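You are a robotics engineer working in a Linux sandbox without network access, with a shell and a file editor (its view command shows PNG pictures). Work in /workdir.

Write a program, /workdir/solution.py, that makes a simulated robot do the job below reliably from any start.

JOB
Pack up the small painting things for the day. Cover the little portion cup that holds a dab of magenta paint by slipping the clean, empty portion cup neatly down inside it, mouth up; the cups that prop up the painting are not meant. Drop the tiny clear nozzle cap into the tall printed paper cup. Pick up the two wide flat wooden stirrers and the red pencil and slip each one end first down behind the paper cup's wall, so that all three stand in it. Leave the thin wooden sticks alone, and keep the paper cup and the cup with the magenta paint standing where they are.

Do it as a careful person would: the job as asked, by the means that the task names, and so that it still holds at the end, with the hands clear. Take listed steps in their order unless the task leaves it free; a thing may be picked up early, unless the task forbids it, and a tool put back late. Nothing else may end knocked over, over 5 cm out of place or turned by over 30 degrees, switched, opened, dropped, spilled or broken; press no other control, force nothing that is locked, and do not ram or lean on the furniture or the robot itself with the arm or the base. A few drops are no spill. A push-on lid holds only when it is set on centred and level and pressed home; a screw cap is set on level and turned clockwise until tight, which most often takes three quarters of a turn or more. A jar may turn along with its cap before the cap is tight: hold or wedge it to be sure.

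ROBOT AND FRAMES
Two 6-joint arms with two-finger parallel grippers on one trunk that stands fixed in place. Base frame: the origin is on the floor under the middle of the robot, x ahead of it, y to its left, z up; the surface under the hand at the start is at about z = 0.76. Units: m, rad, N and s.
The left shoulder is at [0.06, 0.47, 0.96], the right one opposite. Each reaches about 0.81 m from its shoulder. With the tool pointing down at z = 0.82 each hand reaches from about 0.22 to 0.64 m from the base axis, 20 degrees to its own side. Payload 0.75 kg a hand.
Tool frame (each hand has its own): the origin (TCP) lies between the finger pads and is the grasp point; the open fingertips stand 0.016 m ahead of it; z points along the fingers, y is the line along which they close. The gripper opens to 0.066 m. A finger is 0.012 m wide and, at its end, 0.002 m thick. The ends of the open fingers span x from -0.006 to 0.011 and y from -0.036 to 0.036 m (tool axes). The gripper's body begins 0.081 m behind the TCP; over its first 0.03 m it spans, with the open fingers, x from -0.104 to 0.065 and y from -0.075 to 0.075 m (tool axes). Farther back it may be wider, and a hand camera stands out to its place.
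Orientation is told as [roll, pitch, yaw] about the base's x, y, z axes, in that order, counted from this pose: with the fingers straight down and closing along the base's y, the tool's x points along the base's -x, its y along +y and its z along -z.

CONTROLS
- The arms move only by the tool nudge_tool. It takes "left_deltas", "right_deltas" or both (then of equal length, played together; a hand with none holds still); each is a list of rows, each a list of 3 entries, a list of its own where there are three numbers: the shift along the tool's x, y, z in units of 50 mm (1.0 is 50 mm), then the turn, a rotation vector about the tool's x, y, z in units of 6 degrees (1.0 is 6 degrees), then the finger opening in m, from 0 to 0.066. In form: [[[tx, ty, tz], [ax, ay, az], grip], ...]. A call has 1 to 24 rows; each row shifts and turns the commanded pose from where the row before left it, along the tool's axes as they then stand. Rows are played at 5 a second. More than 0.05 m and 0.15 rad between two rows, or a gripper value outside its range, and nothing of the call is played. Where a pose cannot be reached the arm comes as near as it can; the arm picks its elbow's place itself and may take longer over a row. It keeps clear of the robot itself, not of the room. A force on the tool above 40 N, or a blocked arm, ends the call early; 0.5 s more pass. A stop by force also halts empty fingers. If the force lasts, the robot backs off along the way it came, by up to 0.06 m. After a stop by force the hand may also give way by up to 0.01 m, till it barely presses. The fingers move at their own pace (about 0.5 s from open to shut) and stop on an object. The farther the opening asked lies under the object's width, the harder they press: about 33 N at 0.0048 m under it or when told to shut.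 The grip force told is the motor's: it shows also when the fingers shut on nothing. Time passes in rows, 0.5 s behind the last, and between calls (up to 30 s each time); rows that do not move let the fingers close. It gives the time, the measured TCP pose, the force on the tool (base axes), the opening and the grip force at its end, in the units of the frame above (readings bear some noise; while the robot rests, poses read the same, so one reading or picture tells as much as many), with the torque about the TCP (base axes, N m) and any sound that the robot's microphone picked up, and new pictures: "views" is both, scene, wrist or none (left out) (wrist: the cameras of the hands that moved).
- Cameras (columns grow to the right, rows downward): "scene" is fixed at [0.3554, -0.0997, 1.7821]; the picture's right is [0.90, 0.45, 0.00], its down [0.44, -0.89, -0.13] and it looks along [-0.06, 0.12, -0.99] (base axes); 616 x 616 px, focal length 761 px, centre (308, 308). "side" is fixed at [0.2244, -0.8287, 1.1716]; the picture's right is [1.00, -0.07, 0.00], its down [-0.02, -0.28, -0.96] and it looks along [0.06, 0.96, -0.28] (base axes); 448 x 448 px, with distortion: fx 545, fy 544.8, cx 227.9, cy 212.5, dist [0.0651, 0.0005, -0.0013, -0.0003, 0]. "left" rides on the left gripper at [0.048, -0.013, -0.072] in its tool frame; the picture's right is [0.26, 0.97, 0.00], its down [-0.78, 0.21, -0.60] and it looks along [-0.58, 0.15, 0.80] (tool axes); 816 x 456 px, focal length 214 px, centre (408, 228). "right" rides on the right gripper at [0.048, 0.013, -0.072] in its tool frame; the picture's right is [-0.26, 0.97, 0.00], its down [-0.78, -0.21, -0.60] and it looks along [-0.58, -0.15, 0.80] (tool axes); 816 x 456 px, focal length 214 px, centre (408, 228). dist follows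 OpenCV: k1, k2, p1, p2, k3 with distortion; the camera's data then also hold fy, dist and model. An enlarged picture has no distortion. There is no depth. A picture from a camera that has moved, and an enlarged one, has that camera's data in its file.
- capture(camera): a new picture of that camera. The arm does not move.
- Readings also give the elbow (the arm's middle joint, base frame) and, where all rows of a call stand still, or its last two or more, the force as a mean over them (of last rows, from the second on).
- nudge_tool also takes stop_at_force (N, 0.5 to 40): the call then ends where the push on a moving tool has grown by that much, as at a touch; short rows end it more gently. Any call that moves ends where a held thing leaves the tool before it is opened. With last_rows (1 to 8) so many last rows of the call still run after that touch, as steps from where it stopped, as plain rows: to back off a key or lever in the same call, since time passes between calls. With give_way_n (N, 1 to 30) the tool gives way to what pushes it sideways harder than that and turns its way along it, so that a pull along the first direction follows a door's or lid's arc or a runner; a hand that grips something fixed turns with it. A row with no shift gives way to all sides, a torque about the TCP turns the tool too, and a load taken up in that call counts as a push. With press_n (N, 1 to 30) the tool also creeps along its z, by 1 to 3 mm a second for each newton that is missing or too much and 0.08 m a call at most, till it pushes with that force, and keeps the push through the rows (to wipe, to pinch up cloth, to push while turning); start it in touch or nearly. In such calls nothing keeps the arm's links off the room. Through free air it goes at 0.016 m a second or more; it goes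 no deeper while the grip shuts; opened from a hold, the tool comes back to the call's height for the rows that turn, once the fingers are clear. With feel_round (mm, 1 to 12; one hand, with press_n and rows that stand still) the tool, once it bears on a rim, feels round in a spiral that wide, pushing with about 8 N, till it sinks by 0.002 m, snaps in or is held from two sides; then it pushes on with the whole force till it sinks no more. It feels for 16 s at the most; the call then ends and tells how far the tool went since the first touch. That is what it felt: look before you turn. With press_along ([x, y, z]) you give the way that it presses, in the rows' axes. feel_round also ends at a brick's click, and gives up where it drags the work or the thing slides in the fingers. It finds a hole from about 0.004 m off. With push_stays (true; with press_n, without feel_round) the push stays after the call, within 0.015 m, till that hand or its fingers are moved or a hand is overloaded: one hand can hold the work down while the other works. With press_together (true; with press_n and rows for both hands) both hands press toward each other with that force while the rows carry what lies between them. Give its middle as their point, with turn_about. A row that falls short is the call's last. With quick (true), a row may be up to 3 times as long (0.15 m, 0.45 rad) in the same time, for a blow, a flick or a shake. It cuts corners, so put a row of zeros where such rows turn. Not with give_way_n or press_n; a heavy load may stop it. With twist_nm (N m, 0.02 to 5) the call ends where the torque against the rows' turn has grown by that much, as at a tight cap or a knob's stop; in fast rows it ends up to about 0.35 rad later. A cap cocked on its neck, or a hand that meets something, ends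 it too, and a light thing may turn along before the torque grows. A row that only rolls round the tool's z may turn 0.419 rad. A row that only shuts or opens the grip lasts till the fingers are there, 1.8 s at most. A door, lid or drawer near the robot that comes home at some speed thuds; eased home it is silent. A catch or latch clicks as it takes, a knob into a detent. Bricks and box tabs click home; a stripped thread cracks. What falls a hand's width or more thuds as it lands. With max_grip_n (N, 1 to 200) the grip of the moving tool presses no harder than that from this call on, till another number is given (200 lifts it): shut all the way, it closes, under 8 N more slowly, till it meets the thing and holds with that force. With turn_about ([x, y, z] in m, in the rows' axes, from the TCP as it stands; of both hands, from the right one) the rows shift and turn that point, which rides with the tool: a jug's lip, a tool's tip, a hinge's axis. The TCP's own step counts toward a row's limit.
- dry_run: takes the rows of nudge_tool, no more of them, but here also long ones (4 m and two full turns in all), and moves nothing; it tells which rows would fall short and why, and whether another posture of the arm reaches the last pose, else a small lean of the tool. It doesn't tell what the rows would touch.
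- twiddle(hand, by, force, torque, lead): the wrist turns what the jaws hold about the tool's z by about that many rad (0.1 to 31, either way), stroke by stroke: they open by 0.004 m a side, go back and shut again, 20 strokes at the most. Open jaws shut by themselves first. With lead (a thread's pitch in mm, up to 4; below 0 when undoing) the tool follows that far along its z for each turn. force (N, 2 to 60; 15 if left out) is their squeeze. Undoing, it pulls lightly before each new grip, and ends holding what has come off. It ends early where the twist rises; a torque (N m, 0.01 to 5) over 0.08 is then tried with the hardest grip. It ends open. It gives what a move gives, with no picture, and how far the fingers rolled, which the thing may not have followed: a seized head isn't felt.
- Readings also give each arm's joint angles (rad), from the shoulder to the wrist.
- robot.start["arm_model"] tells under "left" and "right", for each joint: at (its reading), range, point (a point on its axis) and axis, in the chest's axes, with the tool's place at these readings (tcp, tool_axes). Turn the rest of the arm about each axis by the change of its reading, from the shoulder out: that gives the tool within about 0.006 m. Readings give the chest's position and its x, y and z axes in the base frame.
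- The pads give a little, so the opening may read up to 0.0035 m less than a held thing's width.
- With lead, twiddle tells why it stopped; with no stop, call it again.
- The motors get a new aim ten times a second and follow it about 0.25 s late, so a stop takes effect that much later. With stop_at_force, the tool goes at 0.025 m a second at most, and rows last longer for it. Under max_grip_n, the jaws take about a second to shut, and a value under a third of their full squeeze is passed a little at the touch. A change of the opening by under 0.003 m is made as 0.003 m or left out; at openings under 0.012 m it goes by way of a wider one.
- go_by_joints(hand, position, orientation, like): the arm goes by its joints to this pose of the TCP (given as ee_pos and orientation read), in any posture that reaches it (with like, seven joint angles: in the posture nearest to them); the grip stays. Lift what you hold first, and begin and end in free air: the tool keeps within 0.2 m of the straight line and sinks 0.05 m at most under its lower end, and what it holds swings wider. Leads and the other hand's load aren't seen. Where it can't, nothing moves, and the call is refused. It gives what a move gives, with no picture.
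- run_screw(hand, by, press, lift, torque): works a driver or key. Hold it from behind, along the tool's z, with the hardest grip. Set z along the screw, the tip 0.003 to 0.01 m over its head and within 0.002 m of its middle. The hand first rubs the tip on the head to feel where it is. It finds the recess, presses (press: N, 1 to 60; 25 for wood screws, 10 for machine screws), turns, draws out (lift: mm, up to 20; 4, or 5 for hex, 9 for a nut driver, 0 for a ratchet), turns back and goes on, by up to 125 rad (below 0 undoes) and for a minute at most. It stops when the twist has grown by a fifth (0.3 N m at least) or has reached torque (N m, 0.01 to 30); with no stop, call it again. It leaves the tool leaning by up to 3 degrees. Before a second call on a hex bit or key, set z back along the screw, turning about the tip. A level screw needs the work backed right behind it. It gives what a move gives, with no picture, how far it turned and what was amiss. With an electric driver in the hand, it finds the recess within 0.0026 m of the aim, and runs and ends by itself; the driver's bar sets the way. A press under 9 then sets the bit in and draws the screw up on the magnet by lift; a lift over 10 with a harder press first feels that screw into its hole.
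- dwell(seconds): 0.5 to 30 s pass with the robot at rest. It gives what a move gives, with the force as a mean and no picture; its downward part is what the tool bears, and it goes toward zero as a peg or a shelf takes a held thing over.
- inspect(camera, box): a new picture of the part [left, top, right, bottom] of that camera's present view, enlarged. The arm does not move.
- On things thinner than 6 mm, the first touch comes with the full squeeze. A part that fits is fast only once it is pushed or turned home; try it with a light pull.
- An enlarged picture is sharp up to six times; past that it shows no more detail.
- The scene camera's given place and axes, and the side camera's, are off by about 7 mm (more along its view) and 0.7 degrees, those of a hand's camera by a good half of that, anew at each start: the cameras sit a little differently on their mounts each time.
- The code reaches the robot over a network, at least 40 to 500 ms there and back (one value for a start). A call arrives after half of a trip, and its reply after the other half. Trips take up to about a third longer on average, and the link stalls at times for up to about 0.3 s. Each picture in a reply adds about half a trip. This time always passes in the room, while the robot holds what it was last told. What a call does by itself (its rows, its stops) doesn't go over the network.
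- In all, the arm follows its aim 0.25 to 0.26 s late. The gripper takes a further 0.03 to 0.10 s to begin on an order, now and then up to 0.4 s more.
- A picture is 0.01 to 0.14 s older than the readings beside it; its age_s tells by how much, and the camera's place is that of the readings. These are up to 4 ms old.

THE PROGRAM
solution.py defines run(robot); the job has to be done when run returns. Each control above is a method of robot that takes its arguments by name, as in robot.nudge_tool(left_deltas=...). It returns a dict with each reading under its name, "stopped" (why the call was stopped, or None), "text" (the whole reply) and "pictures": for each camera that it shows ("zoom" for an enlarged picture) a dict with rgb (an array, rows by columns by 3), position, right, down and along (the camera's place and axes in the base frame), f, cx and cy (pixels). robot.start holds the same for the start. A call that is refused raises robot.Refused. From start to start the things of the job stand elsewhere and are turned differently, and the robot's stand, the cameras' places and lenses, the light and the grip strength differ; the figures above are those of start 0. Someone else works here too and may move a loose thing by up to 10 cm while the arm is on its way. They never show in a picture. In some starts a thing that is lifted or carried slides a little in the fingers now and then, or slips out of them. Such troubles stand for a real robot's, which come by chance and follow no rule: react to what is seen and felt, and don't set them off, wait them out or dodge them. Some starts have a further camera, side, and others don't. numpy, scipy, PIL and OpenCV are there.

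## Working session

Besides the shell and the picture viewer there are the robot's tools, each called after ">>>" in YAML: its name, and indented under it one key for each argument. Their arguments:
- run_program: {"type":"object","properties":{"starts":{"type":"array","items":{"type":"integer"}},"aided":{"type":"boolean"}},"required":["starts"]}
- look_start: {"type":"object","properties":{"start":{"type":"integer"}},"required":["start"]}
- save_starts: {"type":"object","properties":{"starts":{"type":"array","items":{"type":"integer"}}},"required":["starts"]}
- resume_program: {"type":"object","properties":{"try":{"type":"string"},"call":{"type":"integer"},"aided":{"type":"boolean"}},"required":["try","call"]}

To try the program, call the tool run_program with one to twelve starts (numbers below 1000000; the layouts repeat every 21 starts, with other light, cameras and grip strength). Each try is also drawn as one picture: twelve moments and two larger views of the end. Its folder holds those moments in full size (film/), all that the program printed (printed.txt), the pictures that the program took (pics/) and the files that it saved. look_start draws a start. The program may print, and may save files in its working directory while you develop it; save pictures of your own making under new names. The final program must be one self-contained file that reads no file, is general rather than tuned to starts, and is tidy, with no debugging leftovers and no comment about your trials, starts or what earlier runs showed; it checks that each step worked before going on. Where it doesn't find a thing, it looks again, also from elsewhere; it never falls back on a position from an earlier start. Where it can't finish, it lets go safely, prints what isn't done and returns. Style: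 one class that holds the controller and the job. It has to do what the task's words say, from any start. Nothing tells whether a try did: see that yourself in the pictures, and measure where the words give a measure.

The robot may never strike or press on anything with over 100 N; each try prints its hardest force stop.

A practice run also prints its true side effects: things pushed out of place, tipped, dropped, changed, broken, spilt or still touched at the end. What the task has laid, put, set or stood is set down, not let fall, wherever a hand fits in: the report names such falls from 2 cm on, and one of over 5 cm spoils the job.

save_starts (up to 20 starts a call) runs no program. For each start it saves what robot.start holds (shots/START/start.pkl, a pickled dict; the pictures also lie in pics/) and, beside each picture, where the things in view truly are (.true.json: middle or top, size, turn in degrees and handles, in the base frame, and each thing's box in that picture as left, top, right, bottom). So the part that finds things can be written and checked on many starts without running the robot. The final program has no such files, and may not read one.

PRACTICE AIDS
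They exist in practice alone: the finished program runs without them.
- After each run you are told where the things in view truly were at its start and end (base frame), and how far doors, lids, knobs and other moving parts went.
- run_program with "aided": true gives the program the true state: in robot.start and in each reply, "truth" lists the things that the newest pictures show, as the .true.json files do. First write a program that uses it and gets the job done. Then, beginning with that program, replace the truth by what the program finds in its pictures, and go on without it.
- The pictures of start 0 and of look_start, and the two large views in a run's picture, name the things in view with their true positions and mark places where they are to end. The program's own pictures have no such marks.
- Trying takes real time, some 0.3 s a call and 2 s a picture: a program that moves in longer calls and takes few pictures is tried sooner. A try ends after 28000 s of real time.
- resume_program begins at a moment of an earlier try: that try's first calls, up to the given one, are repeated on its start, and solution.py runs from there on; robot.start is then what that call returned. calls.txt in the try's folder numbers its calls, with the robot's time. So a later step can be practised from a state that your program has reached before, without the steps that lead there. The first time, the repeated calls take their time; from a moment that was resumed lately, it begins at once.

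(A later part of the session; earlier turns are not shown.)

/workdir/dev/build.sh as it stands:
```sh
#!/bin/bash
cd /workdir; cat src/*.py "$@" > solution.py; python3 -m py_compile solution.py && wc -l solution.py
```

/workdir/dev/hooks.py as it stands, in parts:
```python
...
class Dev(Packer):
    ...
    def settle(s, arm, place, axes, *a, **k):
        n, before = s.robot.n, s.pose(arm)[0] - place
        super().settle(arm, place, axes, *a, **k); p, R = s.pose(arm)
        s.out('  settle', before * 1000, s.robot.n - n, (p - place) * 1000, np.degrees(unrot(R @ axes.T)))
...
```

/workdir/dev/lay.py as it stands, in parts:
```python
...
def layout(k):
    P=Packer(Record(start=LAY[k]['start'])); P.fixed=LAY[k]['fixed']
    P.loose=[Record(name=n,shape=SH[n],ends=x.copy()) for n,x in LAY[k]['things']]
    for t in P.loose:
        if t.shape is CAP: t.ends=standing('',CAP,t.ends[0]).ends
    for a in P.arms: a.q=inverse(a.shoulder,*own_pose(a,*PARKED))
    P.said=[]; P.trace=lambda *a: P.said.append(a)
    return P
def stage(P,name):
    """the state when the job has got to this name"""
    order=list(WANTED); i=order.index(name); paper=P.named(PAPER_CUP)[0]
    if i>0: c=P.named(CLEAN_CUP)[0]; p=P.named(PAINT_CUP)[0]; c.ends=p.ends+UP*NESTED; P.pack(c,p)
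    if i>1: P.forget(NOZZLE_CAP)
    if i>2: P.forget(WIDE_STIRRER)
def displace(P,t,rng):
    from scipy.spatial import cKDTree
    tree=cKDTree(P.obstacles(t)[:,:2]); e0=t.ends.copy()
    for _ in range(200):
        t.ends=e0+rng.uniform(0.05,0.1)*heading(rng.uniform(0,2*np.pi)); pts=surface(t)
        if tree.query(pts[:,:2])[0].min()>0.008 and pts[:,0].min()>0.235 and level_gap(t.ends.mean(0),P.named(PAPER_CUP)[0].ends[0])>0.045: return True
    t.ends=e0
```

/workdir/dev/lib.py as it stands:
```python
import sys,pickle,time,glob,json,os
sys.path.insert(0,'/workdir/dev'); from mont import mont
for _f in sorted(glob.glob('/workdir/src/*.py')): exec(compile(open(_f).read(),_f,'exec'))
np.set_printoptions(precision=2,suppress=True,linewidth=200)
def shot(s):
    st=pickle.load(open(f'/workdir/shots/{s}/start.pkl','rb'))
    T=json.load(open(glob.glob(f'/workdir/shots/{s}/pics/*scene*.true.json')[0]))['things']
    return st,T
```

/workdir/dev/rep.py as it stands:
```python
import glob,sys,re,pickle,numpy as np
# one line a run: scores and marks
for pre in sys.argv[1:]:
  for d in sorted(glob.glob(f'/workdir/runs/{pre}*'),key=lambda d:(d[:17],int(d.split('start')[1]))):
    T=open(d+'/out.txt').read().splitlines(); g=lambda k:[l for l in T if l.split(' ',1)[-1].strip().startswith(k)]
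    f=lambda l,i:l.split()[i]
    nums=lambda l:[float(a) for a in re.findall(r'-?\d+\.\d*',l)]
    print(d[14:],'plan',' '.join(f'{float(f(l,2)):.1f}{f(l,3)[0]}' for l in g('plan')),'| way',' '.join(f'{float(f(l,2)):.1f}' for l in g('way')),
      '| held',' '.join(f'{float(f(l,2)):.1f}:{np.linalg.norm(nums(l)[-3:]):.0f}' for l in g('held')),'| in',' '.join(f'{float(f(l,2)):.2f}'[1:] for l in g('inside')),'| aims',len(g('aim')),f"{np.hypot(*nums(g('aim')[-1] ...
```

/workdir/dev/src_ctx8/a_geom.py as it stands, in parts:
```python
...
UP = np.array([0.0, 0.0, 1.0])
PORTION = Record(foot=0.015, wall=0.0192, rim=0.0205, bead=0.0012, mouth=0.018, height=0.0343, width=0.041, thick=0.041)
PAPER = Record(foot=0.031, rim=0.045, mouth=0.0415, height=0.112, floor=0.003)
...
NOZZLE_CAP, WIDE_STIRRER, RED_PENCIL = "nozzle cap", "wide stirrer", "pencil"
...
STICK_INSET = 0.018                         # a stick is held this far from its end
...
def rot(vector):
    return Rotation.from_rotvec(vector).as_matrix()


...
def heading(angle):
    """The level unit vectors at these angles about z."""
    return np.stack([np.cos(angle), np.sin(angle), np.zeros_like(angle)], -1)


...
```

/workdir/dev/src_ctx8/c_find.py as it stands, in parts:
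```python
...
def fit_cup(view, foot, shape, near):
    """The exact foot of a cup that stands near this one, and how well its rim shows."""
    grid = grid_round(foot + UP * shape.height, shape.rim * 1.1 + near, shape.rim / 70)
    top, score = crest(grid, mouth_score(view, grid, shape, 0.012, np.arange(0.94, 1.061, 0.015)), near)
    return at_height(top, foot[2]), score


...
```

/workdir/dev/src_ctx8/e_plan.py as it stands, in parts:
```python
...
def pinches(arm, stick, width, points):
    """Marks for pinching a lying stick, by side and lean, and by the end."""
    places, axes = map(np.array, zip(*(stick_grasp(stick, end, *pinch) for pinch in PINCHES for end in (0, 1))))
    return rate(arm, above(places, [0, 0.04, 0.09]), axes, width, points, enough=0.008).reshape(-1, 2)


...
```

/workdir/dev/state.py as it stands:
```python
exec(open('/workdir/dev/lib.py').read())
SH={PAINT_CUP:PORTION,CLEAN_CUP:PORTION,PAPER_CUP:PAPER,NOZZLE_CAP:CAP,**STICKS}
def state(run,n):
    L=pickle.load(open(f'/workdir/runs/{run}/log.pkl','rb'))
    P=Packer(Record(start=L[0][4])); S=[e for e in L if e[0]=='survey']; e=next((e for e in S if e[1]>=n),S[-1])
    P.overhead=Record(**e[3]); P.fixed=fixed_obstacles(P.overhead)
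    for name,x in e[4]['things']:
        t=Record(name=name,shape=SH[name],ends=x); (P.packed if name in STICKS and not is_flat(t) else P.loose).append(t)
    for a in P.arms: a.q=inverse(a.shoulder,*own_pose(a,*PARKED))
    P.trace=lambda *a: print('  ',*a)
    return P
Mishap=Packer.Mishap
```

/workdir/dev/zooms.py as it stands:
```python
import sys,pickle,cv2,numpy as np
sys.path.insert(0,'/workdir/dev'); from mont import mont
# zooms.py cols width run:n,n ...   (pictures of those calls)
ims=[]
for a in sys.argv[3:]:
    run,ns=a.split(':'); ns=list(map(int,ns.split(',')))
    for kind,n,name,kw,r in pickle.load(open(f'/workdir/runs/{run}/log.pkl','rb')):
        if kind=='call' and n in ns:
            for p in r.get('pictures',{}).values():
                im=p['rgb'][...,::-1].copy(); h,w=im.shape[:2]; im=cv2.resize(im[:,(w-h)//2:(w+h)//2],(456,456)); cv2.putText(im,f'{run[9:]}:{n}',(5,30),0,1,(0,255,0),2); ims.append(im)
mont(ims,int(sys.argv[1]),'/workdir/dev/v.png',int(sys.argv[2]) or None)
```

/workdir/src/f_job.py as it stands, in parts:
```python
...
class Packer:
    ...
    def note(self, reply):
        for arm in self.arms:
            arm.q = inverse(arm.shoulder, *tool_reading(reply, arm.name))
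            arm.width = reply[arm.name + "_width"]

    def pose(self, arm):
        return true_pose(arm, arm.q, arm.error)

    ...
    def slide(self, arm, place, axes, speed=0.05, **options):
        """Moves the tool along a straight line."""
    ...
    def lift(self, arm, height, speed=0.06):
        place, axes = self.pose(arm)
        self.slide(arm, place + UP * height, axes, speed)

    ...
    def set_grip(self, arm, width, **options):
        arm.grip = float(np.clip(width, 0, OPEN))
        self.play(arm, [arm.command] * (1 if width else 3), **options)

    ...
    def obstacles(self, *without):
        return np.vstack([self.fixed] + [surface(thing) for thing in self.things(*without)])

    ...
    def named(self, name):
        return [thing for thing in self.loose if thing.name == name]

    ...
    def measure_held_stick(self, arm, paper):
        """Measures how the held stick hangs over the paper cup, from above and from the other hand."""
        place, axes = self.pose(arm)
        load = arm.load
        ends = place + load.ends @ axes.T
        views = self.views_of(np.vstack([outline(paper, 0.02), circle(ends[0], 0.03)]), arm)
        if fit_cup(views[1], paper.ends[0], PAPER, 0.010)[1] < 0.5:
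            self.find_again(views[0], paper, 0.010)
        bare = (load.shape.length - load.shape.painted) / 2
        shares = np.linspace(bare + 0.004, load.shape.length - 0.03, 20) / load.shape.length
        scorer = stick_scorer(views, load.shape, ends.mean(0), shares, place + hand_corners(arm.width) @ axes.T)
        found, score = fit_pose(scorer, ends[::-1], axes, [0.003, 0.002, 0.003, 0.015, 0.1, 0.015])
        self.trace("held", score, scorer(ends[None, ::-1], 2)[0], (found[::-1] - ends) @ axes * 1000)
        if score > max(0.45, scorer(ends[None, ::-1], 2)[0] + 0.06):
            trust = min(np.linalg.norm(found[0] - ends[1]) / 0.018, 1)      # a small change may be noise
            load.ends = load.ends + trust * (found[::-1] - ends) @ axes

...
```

```bash
cd /workdir; cat > dev/press.py <<'E'


class Press(Dev):
    def tell(s, tag, arm):
        r = s.robot.capture(camera=arm.name)
        print(tag, np.round(s.pose(arm)[0] * 1000, 1), np.round(s.reply[arm.name + '_ft_force'], 1), [(t['centre'], t['tilt'], t['yaw']) for t in r.get('truth', []) if 'portion' in t['name']])
    def let_go(s, arm, gap):
        if not (arm.load and arm.load.shape is PORTION): return super().let_go(arm, gap)
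        s.tell('held', arm)
        s.set_grip(arm, 0, max_grip_n=8)
        for k in range(9):
            place, axes = s.pose(arm)
            centre = place + axes @ arm.load.ends[0]
            r = s.robot.nudge_tool(**{arm.name + '_deltas': [[[0, 0, 0], [0, 0, 0], 0.0]] * 5}, press_n=2, feel_round=2, press_along=(-UP @ axes).tolist())
            s.note(r); arm.command = arm.q
            s.tell(f'feel {k}', arm)
            if k == 0: print(r['text'][:300])
            T = rot(UP * np.radians(5))
            s.slide(arm, centre + T @ (place - centre) + UP * 0.003, T @ axes, 0.02)
            s.settle(arm, centre + T @ (place - centre) + UP * 0.002, T @ axes, 0.001)
        super().let_go(arm, gap)
        s.lift(arm, 0.08)
        s.tell('after', arm)
        raise SystemError('end of test')
def run(robot):
    d = Press(robot)
    try: d.run()
    except Exception: print(traceback.format_exc()[-100:])
    finally: pickle.dump(d.log, open('log.pkl', 'wb'))
E
dev/build.sh dev/hooks.py dev/press.py
```

```text
1986 solution.py
```

>>> run_program:
  starts: [0]
  aided: true

```text
start 0: the program ran to its end; ended at 368 s after 142 calls; force stops 0; side effects: none; picture: runs/033_start0/film.png
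truly, at the start (base frame, m): clean portion cup middle [0.395, 0.032, 0.777], turned 85.0 degrees; clean portion cup middle [0.289, 0.059, 0.777], turned -141.0 degrees; nozzle cap middle [0.334, -0.04, 0.775], turned 0.0 degrees; paper cup middle [0.425, -0.057, 0.816], turned 87.0 degrees; wide stirrer middle [0.405, 0.16, 0.761], turned -177.0 degrees; wide stirrer middle [0.332, 0.117, 0.761], turned -3.0 degrees; pencil middle [0.391, -0.196, 0.764], turned -132.0 degrees; small riser cup middle [0.629, 0.103, 0.78], turned -90.0 degrees; small riser cup middle [0.626, -0.045, 0.78], turned -90.0 degrees
truly, at the end (base frame, m): clean portion cup middle [0.28, 0.077, 0.806], turned 101.0 degrees; clean portion cup middle [0.281, 0.074, 0.777], turned -131.0 degrees; nozzle cap middle [0.334, -0.04, 0.775], turned 0.0 degrees; paper cup middle [0.425, -0.057, 0.816], turned 87.0 degrees; wide stirrer middle [0.405, 0.16, 0.761], turned -177.0 degrees; wide stirrer middle [0.332, 0.117, 0.761], turned -3.0 degrees; pencil middle [0.391, -0.196, 0.764], turned -132.0 degrees; lid middle [0.55, -0.45, 0.842], turned -90.0 degrees; small riser cup middle [0.629, 0.103, 0.78], turned -90.0 degrees; small riser cup middle [0.626, -0.045, 0.78], turned -90.0 degrees; black paint tub middle [0.55, -0.45, 0.803], turned -90.0 degrees
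held [293.4  58.5 823.2] [ 0.2 -2.9  5.9] [([0.29, 0.06, 0.802], 1, 83.0), ([0.29, 0.06, 0.777], 0, -141.0)]
feel 0 [293.8  58.5 811.2] [ 1.9 -2.1  0.9] [([0.29, 0.06, 0.799], 1, 80.0), ([0.29, 0.06, 0.777], 0, -143.0)]
time_s: 140.0
left_ee_pos: [0.2907, 0.0603, 0.8099]
left_orientation: [0.009, -0.152, -1.784]
left_ft_force: [1.9, -2.1, 0.9]
left_mean force: [-0.75, 1.82, 7.07]
left_torque: [0.3, 0.12, -0.07]
left_width: 0.036
left_gripper_force: 4.7
left_joint angles: [1.016, 0.543, 0.0, 1.667, 0.133, 0.822, -0.
feel 1 [290.8  55.3 810.1] [-6.7  9.9  4.8] [([0.287, 0.056, 0.798], 1, 84.0), ([0.287, 0.056, 0.777], 0, -143.0)]
feel 2 [291.1  53.7 815.1] [ 1.1 -2.4  0.5] [([0.287, 0.054, 0.812], 2, 91.0), ([0.285, 0.062, 0.777], 1, -140.0)]
feel 3 [297.4  56.3 808. ] [ 2.1 -3.   1.7] [([0.293, 0.056, 0.812], 1, 95.0), ([0.286, 0.062, 0.777], 1, -140.0)]
feel 4 [293.7  58.5 809.2] [ 2.3 -4.3  6.1] [([0.289, 0.058, 0.813], 0, 100.0), ([0.286, 0.062, 0.777], 1, -140.0)]
feel 5 [296.5  52.1 808.7] [  7.3 -14.1   8.4] [([0.291, 0.053, 0.813], 3, 106.0), ([0.285, 0.064, 0.778], 7, -135.0)]
feel 6 [297.3  55.  809.9] [-3.4  5.   7.9] [([0.292, 0.056, 0.815], 3, 110.0), ([0.286, 0.067, 0.777], 1, -133.0)]
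feel 7 [296.8  52.7 800.2] [ 1.2 -3.9  1. ] [([0.291, 0.054, 0.811], 8, 115.0), ([0.282, 0.074, 0.777], 0, -132.0)]
feel 8 [293.8  59.  810.1] [-2.3  3.6  6.4] [([0.289, 0.06, 0.821], 10, 119.0), ([0.282, 0.074, 0.777], 0, -134.0)]
after [290.5  61.3 917.2] [-1.6  0.5 -8.2] [([0.28, 0.077, 0.806], 34, 101.0), ([0.281, 0.074, 0.777], 0, -131.0)]
e "solution.py", line 1981, in let_go
    raise SystemError('end of test')
SystemError: end of test
```

```bash
cd /workdir; rm -rf runs/032* runs/033* runs/030*; df -h . | tail -1; du -sh runs; dev/build.sh dev/hooks.py; cp src/*.py dev/src_ctx8/
```

```text
/dev/vda        252G   21G   62G  25% /
18G	runs
1957 solution.py
```

>>> run_program:
  starts: [81,82,84,85,86,88,89,90,91,92,94,95]

```text
start 81: the program ran to its end; ended at 585 s after 289 calls; force stops 0; side effects: none; picture: runs/034_start81/film.png
truly, at the start (base frame, m): clean portion cup middle [0.389, 0.052, 0.777], turned -97.0 degrees; clean portion cup middle [0.307, 0.059, 0.777], turned 31.0 degrees; nozzle cap middle [0.344, -0.156, 0.775], turned 163.0 degrees; paper cup middle [0.42, -0.06, 0.816], turned -90.0 degrees; wide stirrer middle [0.388, 0.166, 0.761], turned -169.0 degrees; wide stirrer middle [0.34, 0.12, 0.761], turned 0.0 degrees; pencil middle [0.4, -0.19, 0.764], turned -90.0 degrees; small riser cup middle [0.626, -0.045, 0.78], turned -90.0 degrees; stir stick middle [0.691, -0.22, 0.824], turned -99.0 degrees; lid middle [0.55, -0.45, 0.842], turned -90.0 degrees
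truly, at the end (base frame, m): clean portion cup middle [0.306, 0.059, 0.799], turned -99.0 degrees; clean portion cup middle [0.306, 0.059, 0.777], turned 31.0 degrees; nozzle cap middle [0.429, -0.059, 0.78], turned 145.0 degrees; paper cup middle [0.42, -0.06, 0.816], turned -90.0 degrees; wide stirrer middle [0.425, -0.09, 0.838], turned -100.0 degrees; wide stirrer middle [0.394, -0.047, 0.837], turned 156.0 degrees; pencil middle [0.395, -0.079, 0.849], turned -142.0 degrees; lid middle [0.55, -0.45, 0.842], turned -90.0 degrees; black paint tub middle [0.55, -0.45, 0.803], turned -90.0 degrees
Setback: the nozzle cap is not where it was.
Setback: the right arm stopped: stopped in row 7 (right hand): the held thing left the tool; the commanded pose is now the measured one.
Setback: the right arm stopped: stopped in row 9 (right hand): the held thing left the tool; the commanded pose is now the measured one.

start 82: the program ran to its end; ended at 435 s after 215 calls; force stops 0; side effects: none; picture: runs/034_start82/film.png
truly, at the start (base frame, m): clean portion cup middle [0.414, 0.041, 0.777], turned -9.0 degrees; clean portion cup middle [0.313, 0.06, 0.777], turned 44.0 degrees; nozzle cap middle [0.369, -0.178, 0.775], turned -160.0 degrees; paper cup middle [0.42, -0.06, 0.816], turned -90.0 degrees; wide stirrer middle [0.411, 0.168, 0.761], turned -16.0 degrees; wide stirrer middle [0.34, 0.12, 0.761], turned 0.0 degrees; pencil middle [0.4, -0.19, 0.764], turned -90.0 degrees; small riser cup middle [0.626, -0.045, 0.78], turned -90.0 degrees
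truly, at the end (base frame, m): clean portion cup middle [0.313, 0.061, 0.799], turned -16.0 degrees; clean portion cup middle [0.313, 0.061, 0.777], turned 44.0 degrees; nozzle cap middle [0.432, -0.049, 0.78], turned -144.0 degrees; paper cup middle [0.42, -0.06, 0.816], turned -90.0 degrees; wide stirrer middle [0.421, -0.038, 0.834], turned 81.0 degrees; wide stirrer middle [0.445, -0.076, 0.837], turned -5.0 degrees; pencil middle [0.387, -0.059, 0.85], turned -179.0 degrees; lid middle [0.55, -0.45, 0.842], turned -90.0 degrees; black paint tub middle [0.55, -0.45, 0.803], turned -90.0 degrees

start 84: the program ran to its end; ended at 606 s after 268 calls; force stops 0; side effects: none; picture: runs/034_start84/film.png
truly, at the start (base frame, m): clean portion cup middle [0.395, 0.032, 0.777], turned 85.0 degrees; clean portion cup middle [0.289, 0.059, 0.777], turned -141.0 degrees; nozzle cap middle [0.334, -0.04, 0.775], turned 0.0 degrees; paper cup middle [0.425, -0.057, 0.816], turned 87.0 degrees; wide stirrer middle [0.405, 0.16, 0.761], turned -177.0 degrees; wide stirrer middle [0.332, 0.117, 0.761], turned -3.0 degrees; pencil middle [0.391, -0.196, 0.764], turned -132.0 degrees; small riser cup middle [0.629, 0.103, 0.78], turned -90.0 degrees
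truly, at the end (base frame, m): clean portion cup middle [0.289, 0.059, 0.799], turned 83.0 degrees; clean portion cup middle [0.289, 0.059, 0.777], turned -141.0 degrees; nozzle cap middle [0.415, -0.06, 0.772], turned -97.0 degrees; paper cup middle [0.425, -0.057, 0.816], turned 87.0 degrees; wide stirrer middle [0.417, -0.027, 0.838], turned 81.0 degrees; wide stirrer middle [0.453, -0.069, 0.838], turned 6.0 degrees; pencil middle [0.454, -0.047, 0.849], turned 24.0 degrees; lid middle [0.55, -0.45, 0.842], turned -90.0 degrees; black paint tub middle [0.55, -0.45, 0.803], turned -90.0 degrees
Setback: the paper cup is not where it was.

start 85: the program ran to its end; ended at 474 s after 221 calls; force stops 0; side effects: none; picture: runs/034_start85/film.png
truly, at the start (base frame, m): clean portion cup middle [0.506, 0.09, 0.777], turned 102.0 degrees; clean portion cup middle [0.401, 0.095, 0.777], turned 145.0 degrees; nozzle cap middle [0.368, -0.089, 0.775], turned 111.0 degrees; paper cup middle [0.506, -0.004, 0.816], turned 7.0 degrees; wide stirrer middle [0.484, 0.214, 0.761], turned 12.0 degrees; wide stirrer middle [0.44, 0.17, 0.761], turned 0.0 degrees; pencil middle [0.498, -0.12, 0.764], turned -154.0 degrees
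truly, at the end (base frame, m): clean portion cup middle [0.4, 0.095, 0.799], turned 104.0 degrees; clean portion cup middle [0.4, 0.095, 0.777], turned 145.0 degrees; nozzle cap middle [0.498, -0.01, 0.772], turned 127.0 degrees; paper cup middle [0.506, -0.004, 0.816], turned 7.0 degrees; wide stirrer middle [0.533, 0.006, 0.837], turned -9.0 degrees; wide stirrer middle [0.492, 0.023, 0.839], turned -59.0 degrees; pencil middle [0.522, -0.033, 0.85], turned -57.0 degrees; lid middle [0.65, -0.4, 0.842], turned -90.0 degrees

start 86: the program ran to its end; ended at 400 s after 218 calls; force stops 0; side effects: none; picture: runs/034_start86/film.png
truly, at the start (base frame, m): clean portion cup middle [0.409, 0.037, 0.777], turned 22.0 degrees; clean portion cup middle [0.288, 0.05, 0.777], turned 72.0 degrees; nozzle cap middle [0.323, -0.015, 0.775], turned -6.0 degrees; paper cup middle [0.42, -0.06, 0.816], turned -90.0 degrees; wide stirrer middle [0.402, 0.176, 0.761], turned 16.0 degrees; wide stirrer middle [0.34, 0.12, 0.761], turned 0.0 degrees; pencil middle [0.378, -0.191, 0.764], turned 179.0 degrees; small riser cup middle [0.629, 0.103, 0.78], turned -90.0 degrees
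truly, at the end (base frame, m): clean portion cup middle [0.288, 0.051, 0.799], turned 20.0 degrees; clean portion cup middle [0.288, 0.051, 0.777], turned 73.0 degrees; nozzle cap middle [0.428, -0.054, 0.78], turned -13.0 degrees; paper cup middle [0.419, -0.059, 0.816], turned -88.0 degrees; wide stirrer middle [0.405, -0.086, 0.838], turned 63.0 degrees; wide stirrer middle [0.39, -0.045, 0.838], turned 160.0 degrees; pencil middle [0.4, -0.032, 0.85], turned -43.0 degrees; lid middle [0.55, -0.45, 0.842], turned -90.0 degrees; black paint tub middle [0.55, -0.45, 0.803], turned -90.0 degrees

start 88: the program ran to its end; ended at 374 s after 211 calls; force stops 0; side effects: none; picture: runs/034_start88/film.png
truly, at the start (base frame, m): clean portion cup middle [0.432, 0.032, 0.777], turned 34.0 degrees; clean portion cup middle [0.35, 0.04, 0.777], turned -90.0 degrees; nozzle cap middle [0.35, -0.124, 0.775], turned -96.0 degrees; paper cup middle [0.454, -0.079, 0.816], turned 180.0 degrees; wide stirrer middle [0.45, 0.17, 0.761], turned 0.0 degrees; wide stirrer middle [0.394, 0.133, 0.761], turned -11.0 degrees; pencil middle [0.454, -0.168, 0.764], turned 20.0 degrees
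truly, at the end (base frame, m): clean portion cup middle [0.349, 0.04, 0.799], turned 34.0 degrees; clean portion cup middle [0.349, 0.04, 0.777], turned -90.0 degrees; nozzle cap middle [0.472, -0.072, 0.78], turned -105.0 degrees; paper cup middle [0.454, -0.079, 0.816], turned 180.0 degrees; wide stirrer middle [0.444, -0.052, 0.838], turned -75.0 degrees; wide stirrer middle [0.445, -0.106, 0.837], turned -90.0 degrees; pencil middle [0.423, -0.085, 0.849], turned 8.0 degrees; lid middle [0.6, -0.45, 0.842], turned -90.0 degrees; black paint tub middle [0.6, -0.45, 0.803], turned -90.0 degrees

start 89: the program ran to its end; ended at 500 s after 225 calls; force stops 0; side effects: none; picture: runs/034_start89/film.png
truly, at the start (base frame, m): clean portion cup middle [0.419, 0.045, 0.777], turned 53.0 degrees; clean portion cup middle [0.311, 0.052, 0.777], turned 178.0 degrees; nozzle cap middle [0.275, -0.076, 0.775], turned -3.0 degrees; paper cup middle [0.42, -0.06, 0.816], turned -90.0 degrees; wide stirrer middle [0.419, 0.173, 0.761], turned -7.0 degrees; wide stirrer middle [0.34, 0.12, 0.761], turned 0.0 degrees; pencil middle [0.4, -0.19, 0.764], turned -90.0 degrees; small riser cup middle [0.629, 0.103, 0.78], turned -90.0 degrees; small riser cup middle [0.626, -0.045, 0.78], turned -90.0 degrees; lid middle [0.55, -0.45, 0.842], turned -90.0 degrees; stir stick middle [0.691, -0.22, 0.824], turned -99.0 degrees
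truly, at the end (base frame, m): clean portion cup middle [0.311, 0.052, 0.799], turned 54.0 degrees; clean portion cup middle [0.311, 0.052, 0.777], turned 177.0 degrees; nozzle cap middle [0.418, -0.044, 0.78], turned -52.0 degrees; paper cup middle [0.42, -0.061, 0.816], turned -90.0 degrees; wide stirrer middle [0.397, -0.075, 0.839], turned 32.0 degrees; wide stirrer middle [0.443, -0.077, 0.837], turned -4.0 degrees; pencil middle [0.389, -0.051, 0.85], turned 155.0 degrees; lid middle [0.55, -0.45, 0.842], turned -90.0 degrees; black paint tub middle [0.55, -0.45, 0.803], turned -90.0 degrees

start 90: the program ran to its end; ended at 528 s after 274 calls; force stops 0; side effects: none; picture: runs/034_start90/film.png
truly, at the start (base frame, m): clean portion cup middle [0.442, -0.007, 0.777], turned -54.0 degrees; clean portion cup middle [0.337, 0.005, 0.777], turned 97.0 degrees; nozzle cap middle [0.295, -0.18, 0.775], turned -62.0 degrees; paper cup middle [0.421, -0.106, 0.816], turned 6.0 degrees; wide stirrer middle [0.43, 0.136, 0.761], turned 177.0 degrees; wide stirrer middle [0.39, 0.07, 0.761], turned 0.0 degrees; pencil middle [0.461, -0.22, 0.764], turned 25.0 degrees; lid middle [0.6, -0.5, 0.842], turned -90.0 degrees; black paint tub middle [0.6, -0.5, 0.803], turned -90.0 degrees
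truly, at the end (base frame, m): clean portion cup middle [0.336, 0.006, 0.799], turned -34.0 degrees; clean portion cup middle [0.336, 0.006, 0.777], turned 98.0 degrees; nozzle cap middle [0.432, -0.091, 0.78], turned -91.0 degrees; paper cup middle [0.421, -0.106, 0.816], turned 6.0 degrees; wide stirrer middle [0.407, -0.135, 0.838], turned -89.0 degrees; wide stirrer middle [0.398, -0.112, 0.838], turned 7.0 degrees; pencil middle [0.445, -0.125, 0.848], turned -41.0 degrees; lid middle [0.6, -0.5, 0.842], turned -90.0 degrees; black paint tub middle [0.6, -0.5, 0.803], turned -90.0 degrees
Setback: the wide stirrer is not where it was.
Setback: the left arm stopped: stopped in row 6 (left hand): the held thing left the tool; the commanded pose is now the measured one.

start 91: the program ran to its end; ended at 508 s after 259 calls; force stops 0; side effects: none; picture: runs/034_start91/film.png
truly, at the start (base frame, m): clean portion cup middle [0.449, 0.108, 0.777], turned -45.0 degrees; clean portion cup middle [0.35, 0.09, 0.777], turned -90.0 degrees; nozzle cap middle [0.332, -0.063, 0.775], turned 32.0 degrees; paper cup middle [0.476, 0.007, 0.816], turned 2.0 degrees; wide stirrer middle [0.45, 0.22, 0.761], turned 0.0 degrees; wide stirrer middle [0.39, 0.17, 0.761], turned 0.0 degrees; pencil middle [0.469, -0.138, 0.764], turned 70.0 degrees
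truly, at the end (base frame, m): clean portion cup middle [0.351, 0.091, 0.799], turned -45.0 degrees; clean portion cup middle [0.351, 0.091, 0.777], turned -90.0 degrees; nozzle cap middle [0.469, 0.009, 0.772], turned -63.0 degrees; paper cup middle [0.476, 0.007, 0.816], turned 2.0 degrees; wide stirrer middle [0.505, 0.016, 0.838], turned 3.0 degrees; wide stirrer middle [0.5, -0.01, 0.839], turned 155.0 degrees; pencil middle [0.47, -0.025, 0.849], turned 91.0 degrees; lid middle [0.6, -0.4, 0.842], turned -90.0 degrees; black paint tub middle [0.6, -0.4, 0.803], turned -90.0 degrees
Setback: the nozzle cap is not where it was.
Setback: the left arm stopped: stopped in row 7 (left hand): the held thing left the tool; the commanded pose is now the measured one.

start 92: the program ran to its end; ended at 412 s after 229 calls; force stops 0; side effects: none; picture: runs/034_start92/film.png
truly, at the start (base frame, m): clean portion cup middle [0.46, 0.039, 0.777], turned 37.0 degrees; clean portion cup middle [0.333, 0.06, 0.777], turned -8.0 degrees; nozzle cap middle [0.322, -0.161, 0.775], turned 153.0 degrees; paper cup middle [0.47, -0.06, 0.816], turned -90.0 degrees; wide stirrer middle [0.448, 0.19, 0.761], turned 165.0 degrees; wide stirrer middle [0.39, 0.12, 0.761], turned 0.0 degrees; pencil middle [0.45, -0.19, 0.764], turned -90.0 degrees
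truly, at the end (base frame, m): clean portion cup middle [0.333, 0.06, 0.799], turned 37.0 degrees; clean portion cup middle [0.333, 0.06, 0.777], turned -8.0 degrees; nozzle cap middle [0.486, -0.053, 0.78], turned 178.0 degrees; paper cup middle [0.47, -0.06, 0.816], turned -90.0 degrees; wide stirrer middle [0.454, -0.041, 0.835], turned 107.0 degrees; wide stirrer middle [0.478, -0.087, 0.836], turned 81.0 degrees; pencil middle [0.478, -0.086, 0.848], turned -81.0 degrees; lid middle [0.6, -0.45, 0.842], turned -90.0 degrees; black paint tub middle [0.6, -0.45, 0.803], turned -90.0 degrees
Setback: the wide stirrer is not where it was.

start 94: the program ran to its end; ended at 446 s after 227 calls; force stops 0; side effects: none; picture: runs/034_start94/film.png
truly, at the start (base frame, m): clean portion cup middle [0.449, -0.014, 0.777], turned 147.0 degrees; clean portion cup middle [0.358, 0.003, 0.777], turned -89.0 degrees; nozzle cap middle [0.299, -0.151, 0.775], turned 160.0 degrees; paper cup middle [0.47, -0.11, 0.816], turned -90.0 degrees; wide stirrer middle [0.456, 0.133, 0.761], turned -179.0 degrees; wide stirrer middle [0.383, 0.063, 0.761], turned 178.0 degrees; pencil middle [0.45, -0.24, 0.764], turned -90.0 degrees; small riser cup middle [0.676, -0.095, 0.78], turned -90.0 degrees
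truly, at the end (base frame, m): clean portion cup middle [0.357, 0.003, 0.799], turned 166.0 degrees; clean portion cup middle [0.357, 0.003, 0.777], turned -89.0 degrees; nozzle cap middle [0.478, -0.098, 0.78], turned 144.0 degrees; paper cup middle [0.47, -0.11, 0.816], turned -90.0 degrees; wide stirrer middle [0.478, -0.138, 0.837], turned -107.0 degrees; wide stirrer middle [0.482, -0.136, 0.837], turned -97.0 degrees; pencil middle [0.5, -0.119, 0.849], turned -22.0 degrees; lid middle [0.6, -0.5, 0.842], turned -90.0 degrees; black paint tub middle [0.6, -0.5, 0.803], turned -90.0 degrees

start 95: the program ran to its end; ended at 486 s after 224 calls; force stops 0; side effects: none; picture: runs/034_start95/film.png
truly, at the start (base frame, m): clean portion cup middle [0.438, 0.036, 0.777], turned 88.0 degrees; clean portion cup middle [0.345, 0.044, 0.777], turned 107.0 degrees; nozzle cap middle [0.392, -0.133, 0.775], turned 16.0 degrees; paper cup middle [0.46, -0.047, 0.816], turned 1.0 degrees; wide stirrer middle [0.45, 0.17, 0.761], turned 0.0 degrees; wide stirrer middle [0.401, 0.113, 0.761], turned 168.0 degrees; pencil middle [0.45, -0.19, 0.764], turned -90.0 degrees
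truly, at the end (base frame, m): clean portion cup middle [0.345, 0.046, 0.799], turned 83.0 degrees; clean portion cup middle [0.345, 0.046, 0.777], turned 108.0 degrees; nozzle cap middle [0.475, -0.041, 0.78], turned 19.0 degrees; paper cup middle [0.46, -0.047, 0.816], turned 1.0 degrees; wide stirrer middle [0.433, -0.036, 0.837], turned -5.0 degrees; wide stirrer middle [0.453, -0.024, 0.839], turned 103.0 degrees; pencil middle [0.457, -0.078, 0.849], turned -100.0 degrees; lid middle [0.6, -0.45, 0.842], turned -90.0 degrees; black paint tub middle [0.6, -0.45, 0.803], turned -90.0 degrees
```

```bash
cd /workdir; python3 dev/rep.py 034; grep -n -B6 -A4 MISHAP runs/034_start84/out.txt | grep -v learn | sed -e 's/  */ /g' | cut -c1-170; grep -h "find_again paper" runs/029*/out.txt runs/034*/out.txt | awk '{print $5}' | sort -n | tr '\n' ' '
```

```text
034_start81 plan -0.0l -0.1r -0.3r -0.3l -1.0l -0.8r -0.8r -1.5r | way -0.2 -1.0 -1.0 | held 0.7:4 0.8:6 0.9:2 | in .19 .47 .47 .45 .47 .46 .46 .45 | aims 4 0.3 |  cup int cap rer rer cil
034_start82 plan -0.0l -0.1r -0.2l -0.4l -0.9r | way -0.2 -0.4 -0.9 | held 0.7:2 0.9:8 0.9:2 | in .45 .36 .35 .39 .30 | aims 3 1.0 |  cup int cap rer rer cil
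034_start84 plan -0.0l -0.2r -0.4l -0.8l -0.9r -1.6r | way -0.4 -0.8 -0.8 -1.0 | held 0.9:2 0.8:2 0.9:4 | in .56 .43 .46 .46 .48 .47 | aims 3 0.5 |  cup int cap rer rer cil
034_start85 plan -0.1l -0.4r -0.5l -0.9l -0.8r | way -0.5 -0.9 -0.7 | held 0.7:4 0.9:1 0.6:5 | in .53 .40 .41 .42 .43 | aims 3 0.9 |  cup int cap rer rer cil
034_start86 plan -0.0l -0.2r -0.2l -0.3l -0.2r | way -0.2 -0.2 -0.2 | held 0.8:6 0.6:3 1.0:3 | in .45 .16 .21 .15 .16 | aims 3 0.4 |  cup int cap rer rer cil
034_start88 plan -0.0l -0.1r -0.7l -0.7l -1.0r | way -0.7 -0.6 -1.0 | held 0.9:3 0.7:3 1.0:1 | in .51 .43 .43 .42 .42 | aims 3 0.2 |  cup int cap rer rer cil
034_start89 plan -0.0l -0.1r -0.2l -0.5l -0.6r | way -0.2 -0.3 -0.5 | held 0.7:4 0.6:5 0.9:4 | in .48 .39 .40 .41 .40 | aims 3 0.0 |  cup int cap rer rer cil
034_start90 plan -0.1l -0.1r -0.3l -0.4l -0.8l -1.0l -0.3r | way -0.4 -0.4 -0.3 | held 0.9:1 0.9:8 1.0:5 | in .45 .50 .49 .51 .48 .48 .46 | aims 4 0.9 |  cup int cap rer rer cil
034_start91 plan -0.0l -0.2r -0.4r -0.7l -1.1l -1.3l -1.0r | way -0.7 -1.1 -1.1 -1.0 | held 0.7:7 0.9:5 0.9:5 | in .14 .38 .39 .40 .39 .40 .40 | aims 3 0.5 |  cup int cap rer rer cil
034_start92 plan -0.1l -0.1r -0.5l -0.7l -0.9l -0.9r | way -0.7 -0.7 -0.9 | held 0.8:1 0.9:10 0.9:4 | in .42 .40 .40 .40 .40 .39 | aims 3 0.2 |  cup int cap rer rer cil
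034_start94 plan -0.1l -0.1r -0.6l -0.8l -1.1r | way -0.6 -0.7 -1.0 | held 0.9:0 0.9:1 0.9:3 | in .45 .47 .45 .47 .39 | aims 3 1.1 |  cup int cap rer rer cil
034_start95 plan -0.0l -0.1r -0.6l -0.7l -0.8r | way -0.5 -0.4 -0.6 -0.8 | held 0.8:17 0.7:3 0.8:8 0.9:5 | in .51 .44 .38 .38 .37 | aims 3 0.4 |  cup int cap rer rer cil
87-[200] taken right [ 349.72 -244.47 776.15] w 6.5 F [-4.9 -3.4 3.5] 23.1
88-[203] lifted right [ 347.06 -247.21 861.14] w 6.5 F [ -1. -3. -10.4] 23.6
89-[204] way -0.828 [ 0.99 0.08 -0.12]
90-[206] settle [-0.98 -0.71 -1.48] 0 [-0.98 -0.71 -1.48] [-0.15 0.29 -0.21]
91-[206] over right [ 443.52 -48.41 1037.85] w 6.5 F [ -6.2 -15. 1.4] 23.4
92-[209] find_again paper cup 0.255 [[-1.5 -0. 0. ] [-1.5 -0. 0. ]]
93:[209] MISHAP the paper cup is not where it was
94-[219] inside 0.483 [[ 0.36 -4.29 10.79] [-26.43 -0.96 10.89]]
95-[222] survey 54 er cup[430 -56] pencil[ 391 -197] | packed cup int cap rer rer 4.9
96-[222] plan -1.564 right 0 1 0.209
0.255 0.364 0.48 0.493 0.496 0.53 0.532 0.545 0.551 0.557 0.559 0.563 0.567 0.572 0.585 0.591 0.604 0.605 0.608 0.609 0.622 0.625 0.659 0.671 0.676 0.806 
```

```bash
cd /workdir; python3 dev/zooms.py 4 400 034_start84:206,207,208,209; grep survey runs/034_start84/out.txt | cut -c1-150
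```

```text
[4] survey 57 er cup[428 -52] an cup[398  38]  paint[292  65] tirrer[335 124] tirrer[409 167] pencil[ 391 -195] le cap[337 -34] | packed  3.3
[40] survey 60 er cup[428 -56] an cup[398  33]  paint[293  59] tirrer[409 160] tirrer[335 117] pencil[ 391 -199] le cap[338 -39] | packed  4.5
[77] survey 58 er cup[428 -56] tirrer[408 160] tirrer[335 117] pencil[ 391 -199] le cap[337 -39] | packed cup int 3.8
[104] survey 57 er cup[428 -55] tirrer[335 117] tirrer[408 160] pencil[ 392 -199] | packed cup int cap 4.4
[146] survey 54 er cup[430 -57] tirrer[336 117] pencil[ 392 -199] | packed cup int cap rer 4.3
[184] survey 53 er cup[430 -56] pencil[ 392 -199] | packed cup int cap rer rer 5.2
[222] survey 54 er cup[430 -56] pencil[ 391 -197] | packed cup int cap rer rer 4.9
[268] survey 52 er cup[430 -57] | packed cup int cap rer rer cil 4.3
```

View /workdir/dev/v.png

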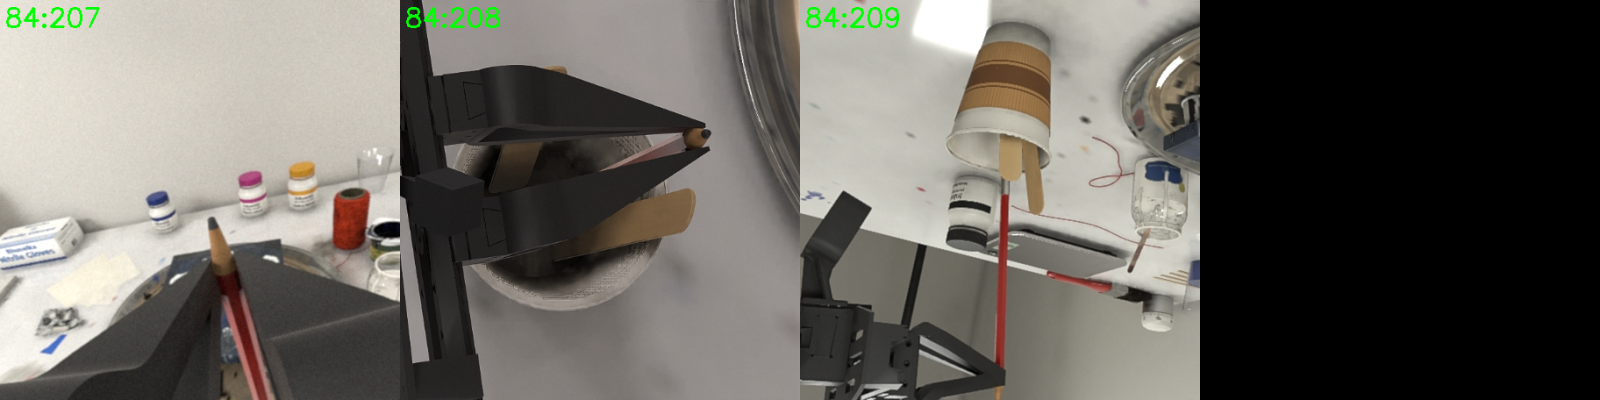

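```bash
cd /workdir; cat > dev/t51.py <<'E'
exec(open('/workdir/dev/lib.py').read())
import glob
rng=np.random.default_rng(0); R=[]
for d in sorted(glob.glob('/workdir/runs/029*')+glob.glob('/workdir/runs/034*')+glob.glob('/workdir/runs/028*')):
    for e in pickle.load(open(d+'/log.pkl','rb')):
        if e[0]!='held': continue
        top,side=(Record(**v) for v in e[3]); foot=e[4]['paper'][0]
        row=[fit_cup(v,foot,PAPER,0.010)[1] for v in (side,top)]
        off=heading(rng.uniform(0,6.28))*rng.uniform(0.03,0.06)
        row+=[fit_cup(v,foot+off,PAPER,0.010)[1] for v in (side,top)]
        R.append(row)
R=np.array(R); np.set_printoptions(precision=2,suppress=True,linewidth=200)
print(len(R)); q=[0,2,5,10,50,90,95,98,100]
for n,c in zip(('side','top','null side','null top'),R.T): print(n,np.percentile(c,q))
print('sum',np.percentile(R[:,:2].sum(1),q),'null',np.percentile(R[:,2:].sum(1),q))
print(R[np.argsort(R[:,0])[:10],:2].T)
E
python3 dev/t51.py
```

```text
114
side [0.44 0.56 0.63 0.64 0.78 0.85 0.86 0.87 0.88]
top [0.11 0.3  0.33 0.48 0.63 0.74 0.76 0.78 0.79]
null side [0.   0.   0.   0.01 0.08 0.2  0.23 0.33 0.34]
null top [0.   0.   0.   0.   0.1  0.21 0.23 0.26 0.29]
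sum [0.7  0.85 1.11 1.17 1.38 1.57 1.59 1.61 1.64] null [0.   0.03 0.04 0.06 0.19 0.35 0.4  0.45 0.62]
[[0.44 0.45 0.55 0.57 0.62 0.62 0.63 0.63 0.63 0.63]
 [0.26 0.36 0.67 0.72 0.54 0.61 0.65 0.72 0.64 0.67]]
```

```bash
cd /workdir; sed -i 's/if fit_cup(views\[1\], paper.ends\[0\], PAPER, 0.010)\[1\] < 0.5:/if fit_cup(views[1], paper.ends[0], PAPER, 0.010)[1] < 0.4:/' src/f_job.py; grep -n "views\[1\]" src/f_job.py; cat dev/lay.py; grep -l PENCIL dev/t4*.py dev/t50.py; cat dev/t48.py
```

```text
631:        if fit_cup(views[1], paper.ends[0], PAPER, 0.010)[1] < 0.4:
exec(open('/workdir/dev/state.py').read())
LAY=pickle.load(open('/workdir/dev/layouts.pkl','rb'))
def layout(k):
    P=Packer(Record(start=LAY[k]['start'])); P.fixed=LAY[k]['fixed']
    P.loose=[Record(name=n,shape=SH[n],ends=x.copy()) for n,x in LAY[k]['things']]
    for t in P.loose:
        if t.shape is CAP: t.ends=standing('',CAP,t.ends[0]).ends
    for a in P.arms: a.q=inverse(a.shoulder,*own_pose(a,*PARKED))
    P.said=[]; P.trace=lambda *a: P.said.append(a)
    return P
def stage(P,name):
    """the state when the job has got to this name"""
    order=list(WANTED); i=order.index(name); paper=P.named(PAPER_CUP)[0]
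    if i>0: c=P.named(CLEAN_CUP)[0]; p=P.named(PAINT_CUP)[0]; c.ends=p.ends+UP*NESTED; P.pack(c,p)
    if i>1: P.forget(NOZZLE_CAP)
    if i>2: P.forget(WIDE_STIRRER)
def displace(P,t,rng):
    from scipy.spatial import cKDTree
    tree=cKDTree(P.obstacles(t)[:,:2]); e0=t.ends.copy()
    for _ in range(200):
        t.ends=e0+rng.uniform(0.05,0.1)*heading(rng.uniform(0,2*np.pi)); pts=surface(t)
        if tree.query(pts[:,:2])[0].min()>0.008 and pts[:,0].min()>0.235 and level_gap(t.ends.mean(0),P.named(PAPER_CUP)[0].ends[0])>0.045: return True
    t.ends=e0
dev/t43.py
dev/t48.py
exec(open('/workdir/dev/lay.py').read())
cv2.setNumThreads(1); part=int(sys.argv[1]); R=[]
for name in [dict(c=CLEAN_CUP,n=NOZZLE_CAP,s=WIDE_STIRRER,p=RED_PENCIL)[c] for c in sys.argv[2]]:
  for k in range(21)[part::2]:
    for j in range(int(sys.argv[3])):
        rng=np.random.default_rng(k*100+j); P=layout(k); stage(P,name); paper=P.named(PAPER_CUP)[0]
        ts=P.named(name); t=ts[j%len(ts)]; displace(P,t,rng)
        if name==WIDE_STIRRER: P.loose=[x for x in P.loose if x.name!=name or x is t]
        try:
            if name==CLEAN_CUP: 
                p=P.named(PAINT_CUP)[0]
                if P.plan_cup(t,1,[p.ends+UP*NESTED],p).mark<-0.9: P.plan_cup(t,1,resting(PORTION,np.array([open_spot(a,P.obstacles(t))+UP*0.002 for a in P.arms]),0.0,0.0))
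            elif name==NOZZLE_CAP: P.plan_cap(t,paper)
            elif not P.plan_stick(name,paper,t.shape.width+0.016): P.plan_drag(name,t.shape.width+0.016)
        except Mishap: pass
        R.append((name,k,j,t.ends.mean(0),paper.ends[0],[(a[0],a[1]) for a in P.said]))
pickle.dump(R,open(f'/tmp/mc{part}.pkl','wb'))
```

```bash
cd /workdir; cat > dev/t52.py <<'E'
exec(open('/workdir/dev/lay.py').read())
cv2.setNumThreads(1); R=[]
base=list(PINCHES)
for k in range(21):
    for j in range(20):
        rng=np.random.default_rng(k*100+j); P=layout(k); stage(P,RED_PENCIL)
        t=P.named(RED_PENCIL)[0]; displace(P,t,rng); pts=P.obstacles(t); w=t.shape.width+0.016
        row=[]
        for leans,inset in (([0,12,24],0.018),([0,12,24,36],0.018),([0,12,24,36],0.035),([0,12,24,36,48],0.018)):
            PINCHES=list(product((1,-1),np.radians(leans))); STICK_INSET=inset
            row.append(max(pinches(a,t,w,pts).max() for a in P.arms))
        R.append([k,j,*t.ends.mean(0)[:2],*row])
R=np.array(R); np.set_printoptions(precision=2,suppress=True,linewidth=200)
print((R[:,4:]<-1.2).mean(0)); print(R[R[:,4]<-1.2])
E
time python3 dev/t52.py
```

```text
[0.04 0.04 0.05 0.04]
[[ 2.   15.    0.47 -0.16 -1.35 -0.06 -0.11 -0.06]
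 [ 3.    9.    0.55 -0.15 -6.76 -1.11 -5.49 -1.11]
 [ 3.   10.    0.57 -0.19 -1.2  -0.14 -1.21 -0.14]
 [ 3.   16.    0.59 -0.14 -9.   -9.   -9.   -7.61]
 [ 4.    6.    0.51 -0.14 -7.52 -7.52 -7.48 -7.52]
 [ 4.    8.    0.52 -0.16 -5.22 -5.22 -9.   -5.22]
 [ 4.   17.    0.53 -0.12 -9.   -9.   -9.   -9.  ]
 [ 4.   18.    0.52 -0.17 -1.87 -1.87 -5.88 -1.87]
 [ 6.   14.    0.5  -0.18 -5.44 -5.44 -8.13 -5.44]
 [ 6.   17.    0.47 -0.16 -2.77 -2.77 -4.3  -2.77]
 [13.    0.    0.54 -0.07 -9.   -9.   -9.   -9.  ]
 [13.    8.    0.54 -0.11 -9.   -9.   -9.   -9.  ]
 [13.   12.    0.51 -0.11 -9.   -4.7  -9.   -4.7 ]
 [13.   13.    0.51 -0.11 -9.   -6.21 -9.   -6.21]
 [13.   17.    0.52 -0.08 -9.   -9.   -9.   -7.61]
 [15.    0.    0.52 -0.18 -4.69 -4.69 -0.32 -4.69]
 [15.   11.    0.53 -0.18 -7.37 -7.37 -2.21 -7.37]
 [15.   13.    0.51 -0.16 -9.   -9.   -0.27 -9.  ]]
real	0m10.922s
user	0m10.874s
sys	0m0.127s
```

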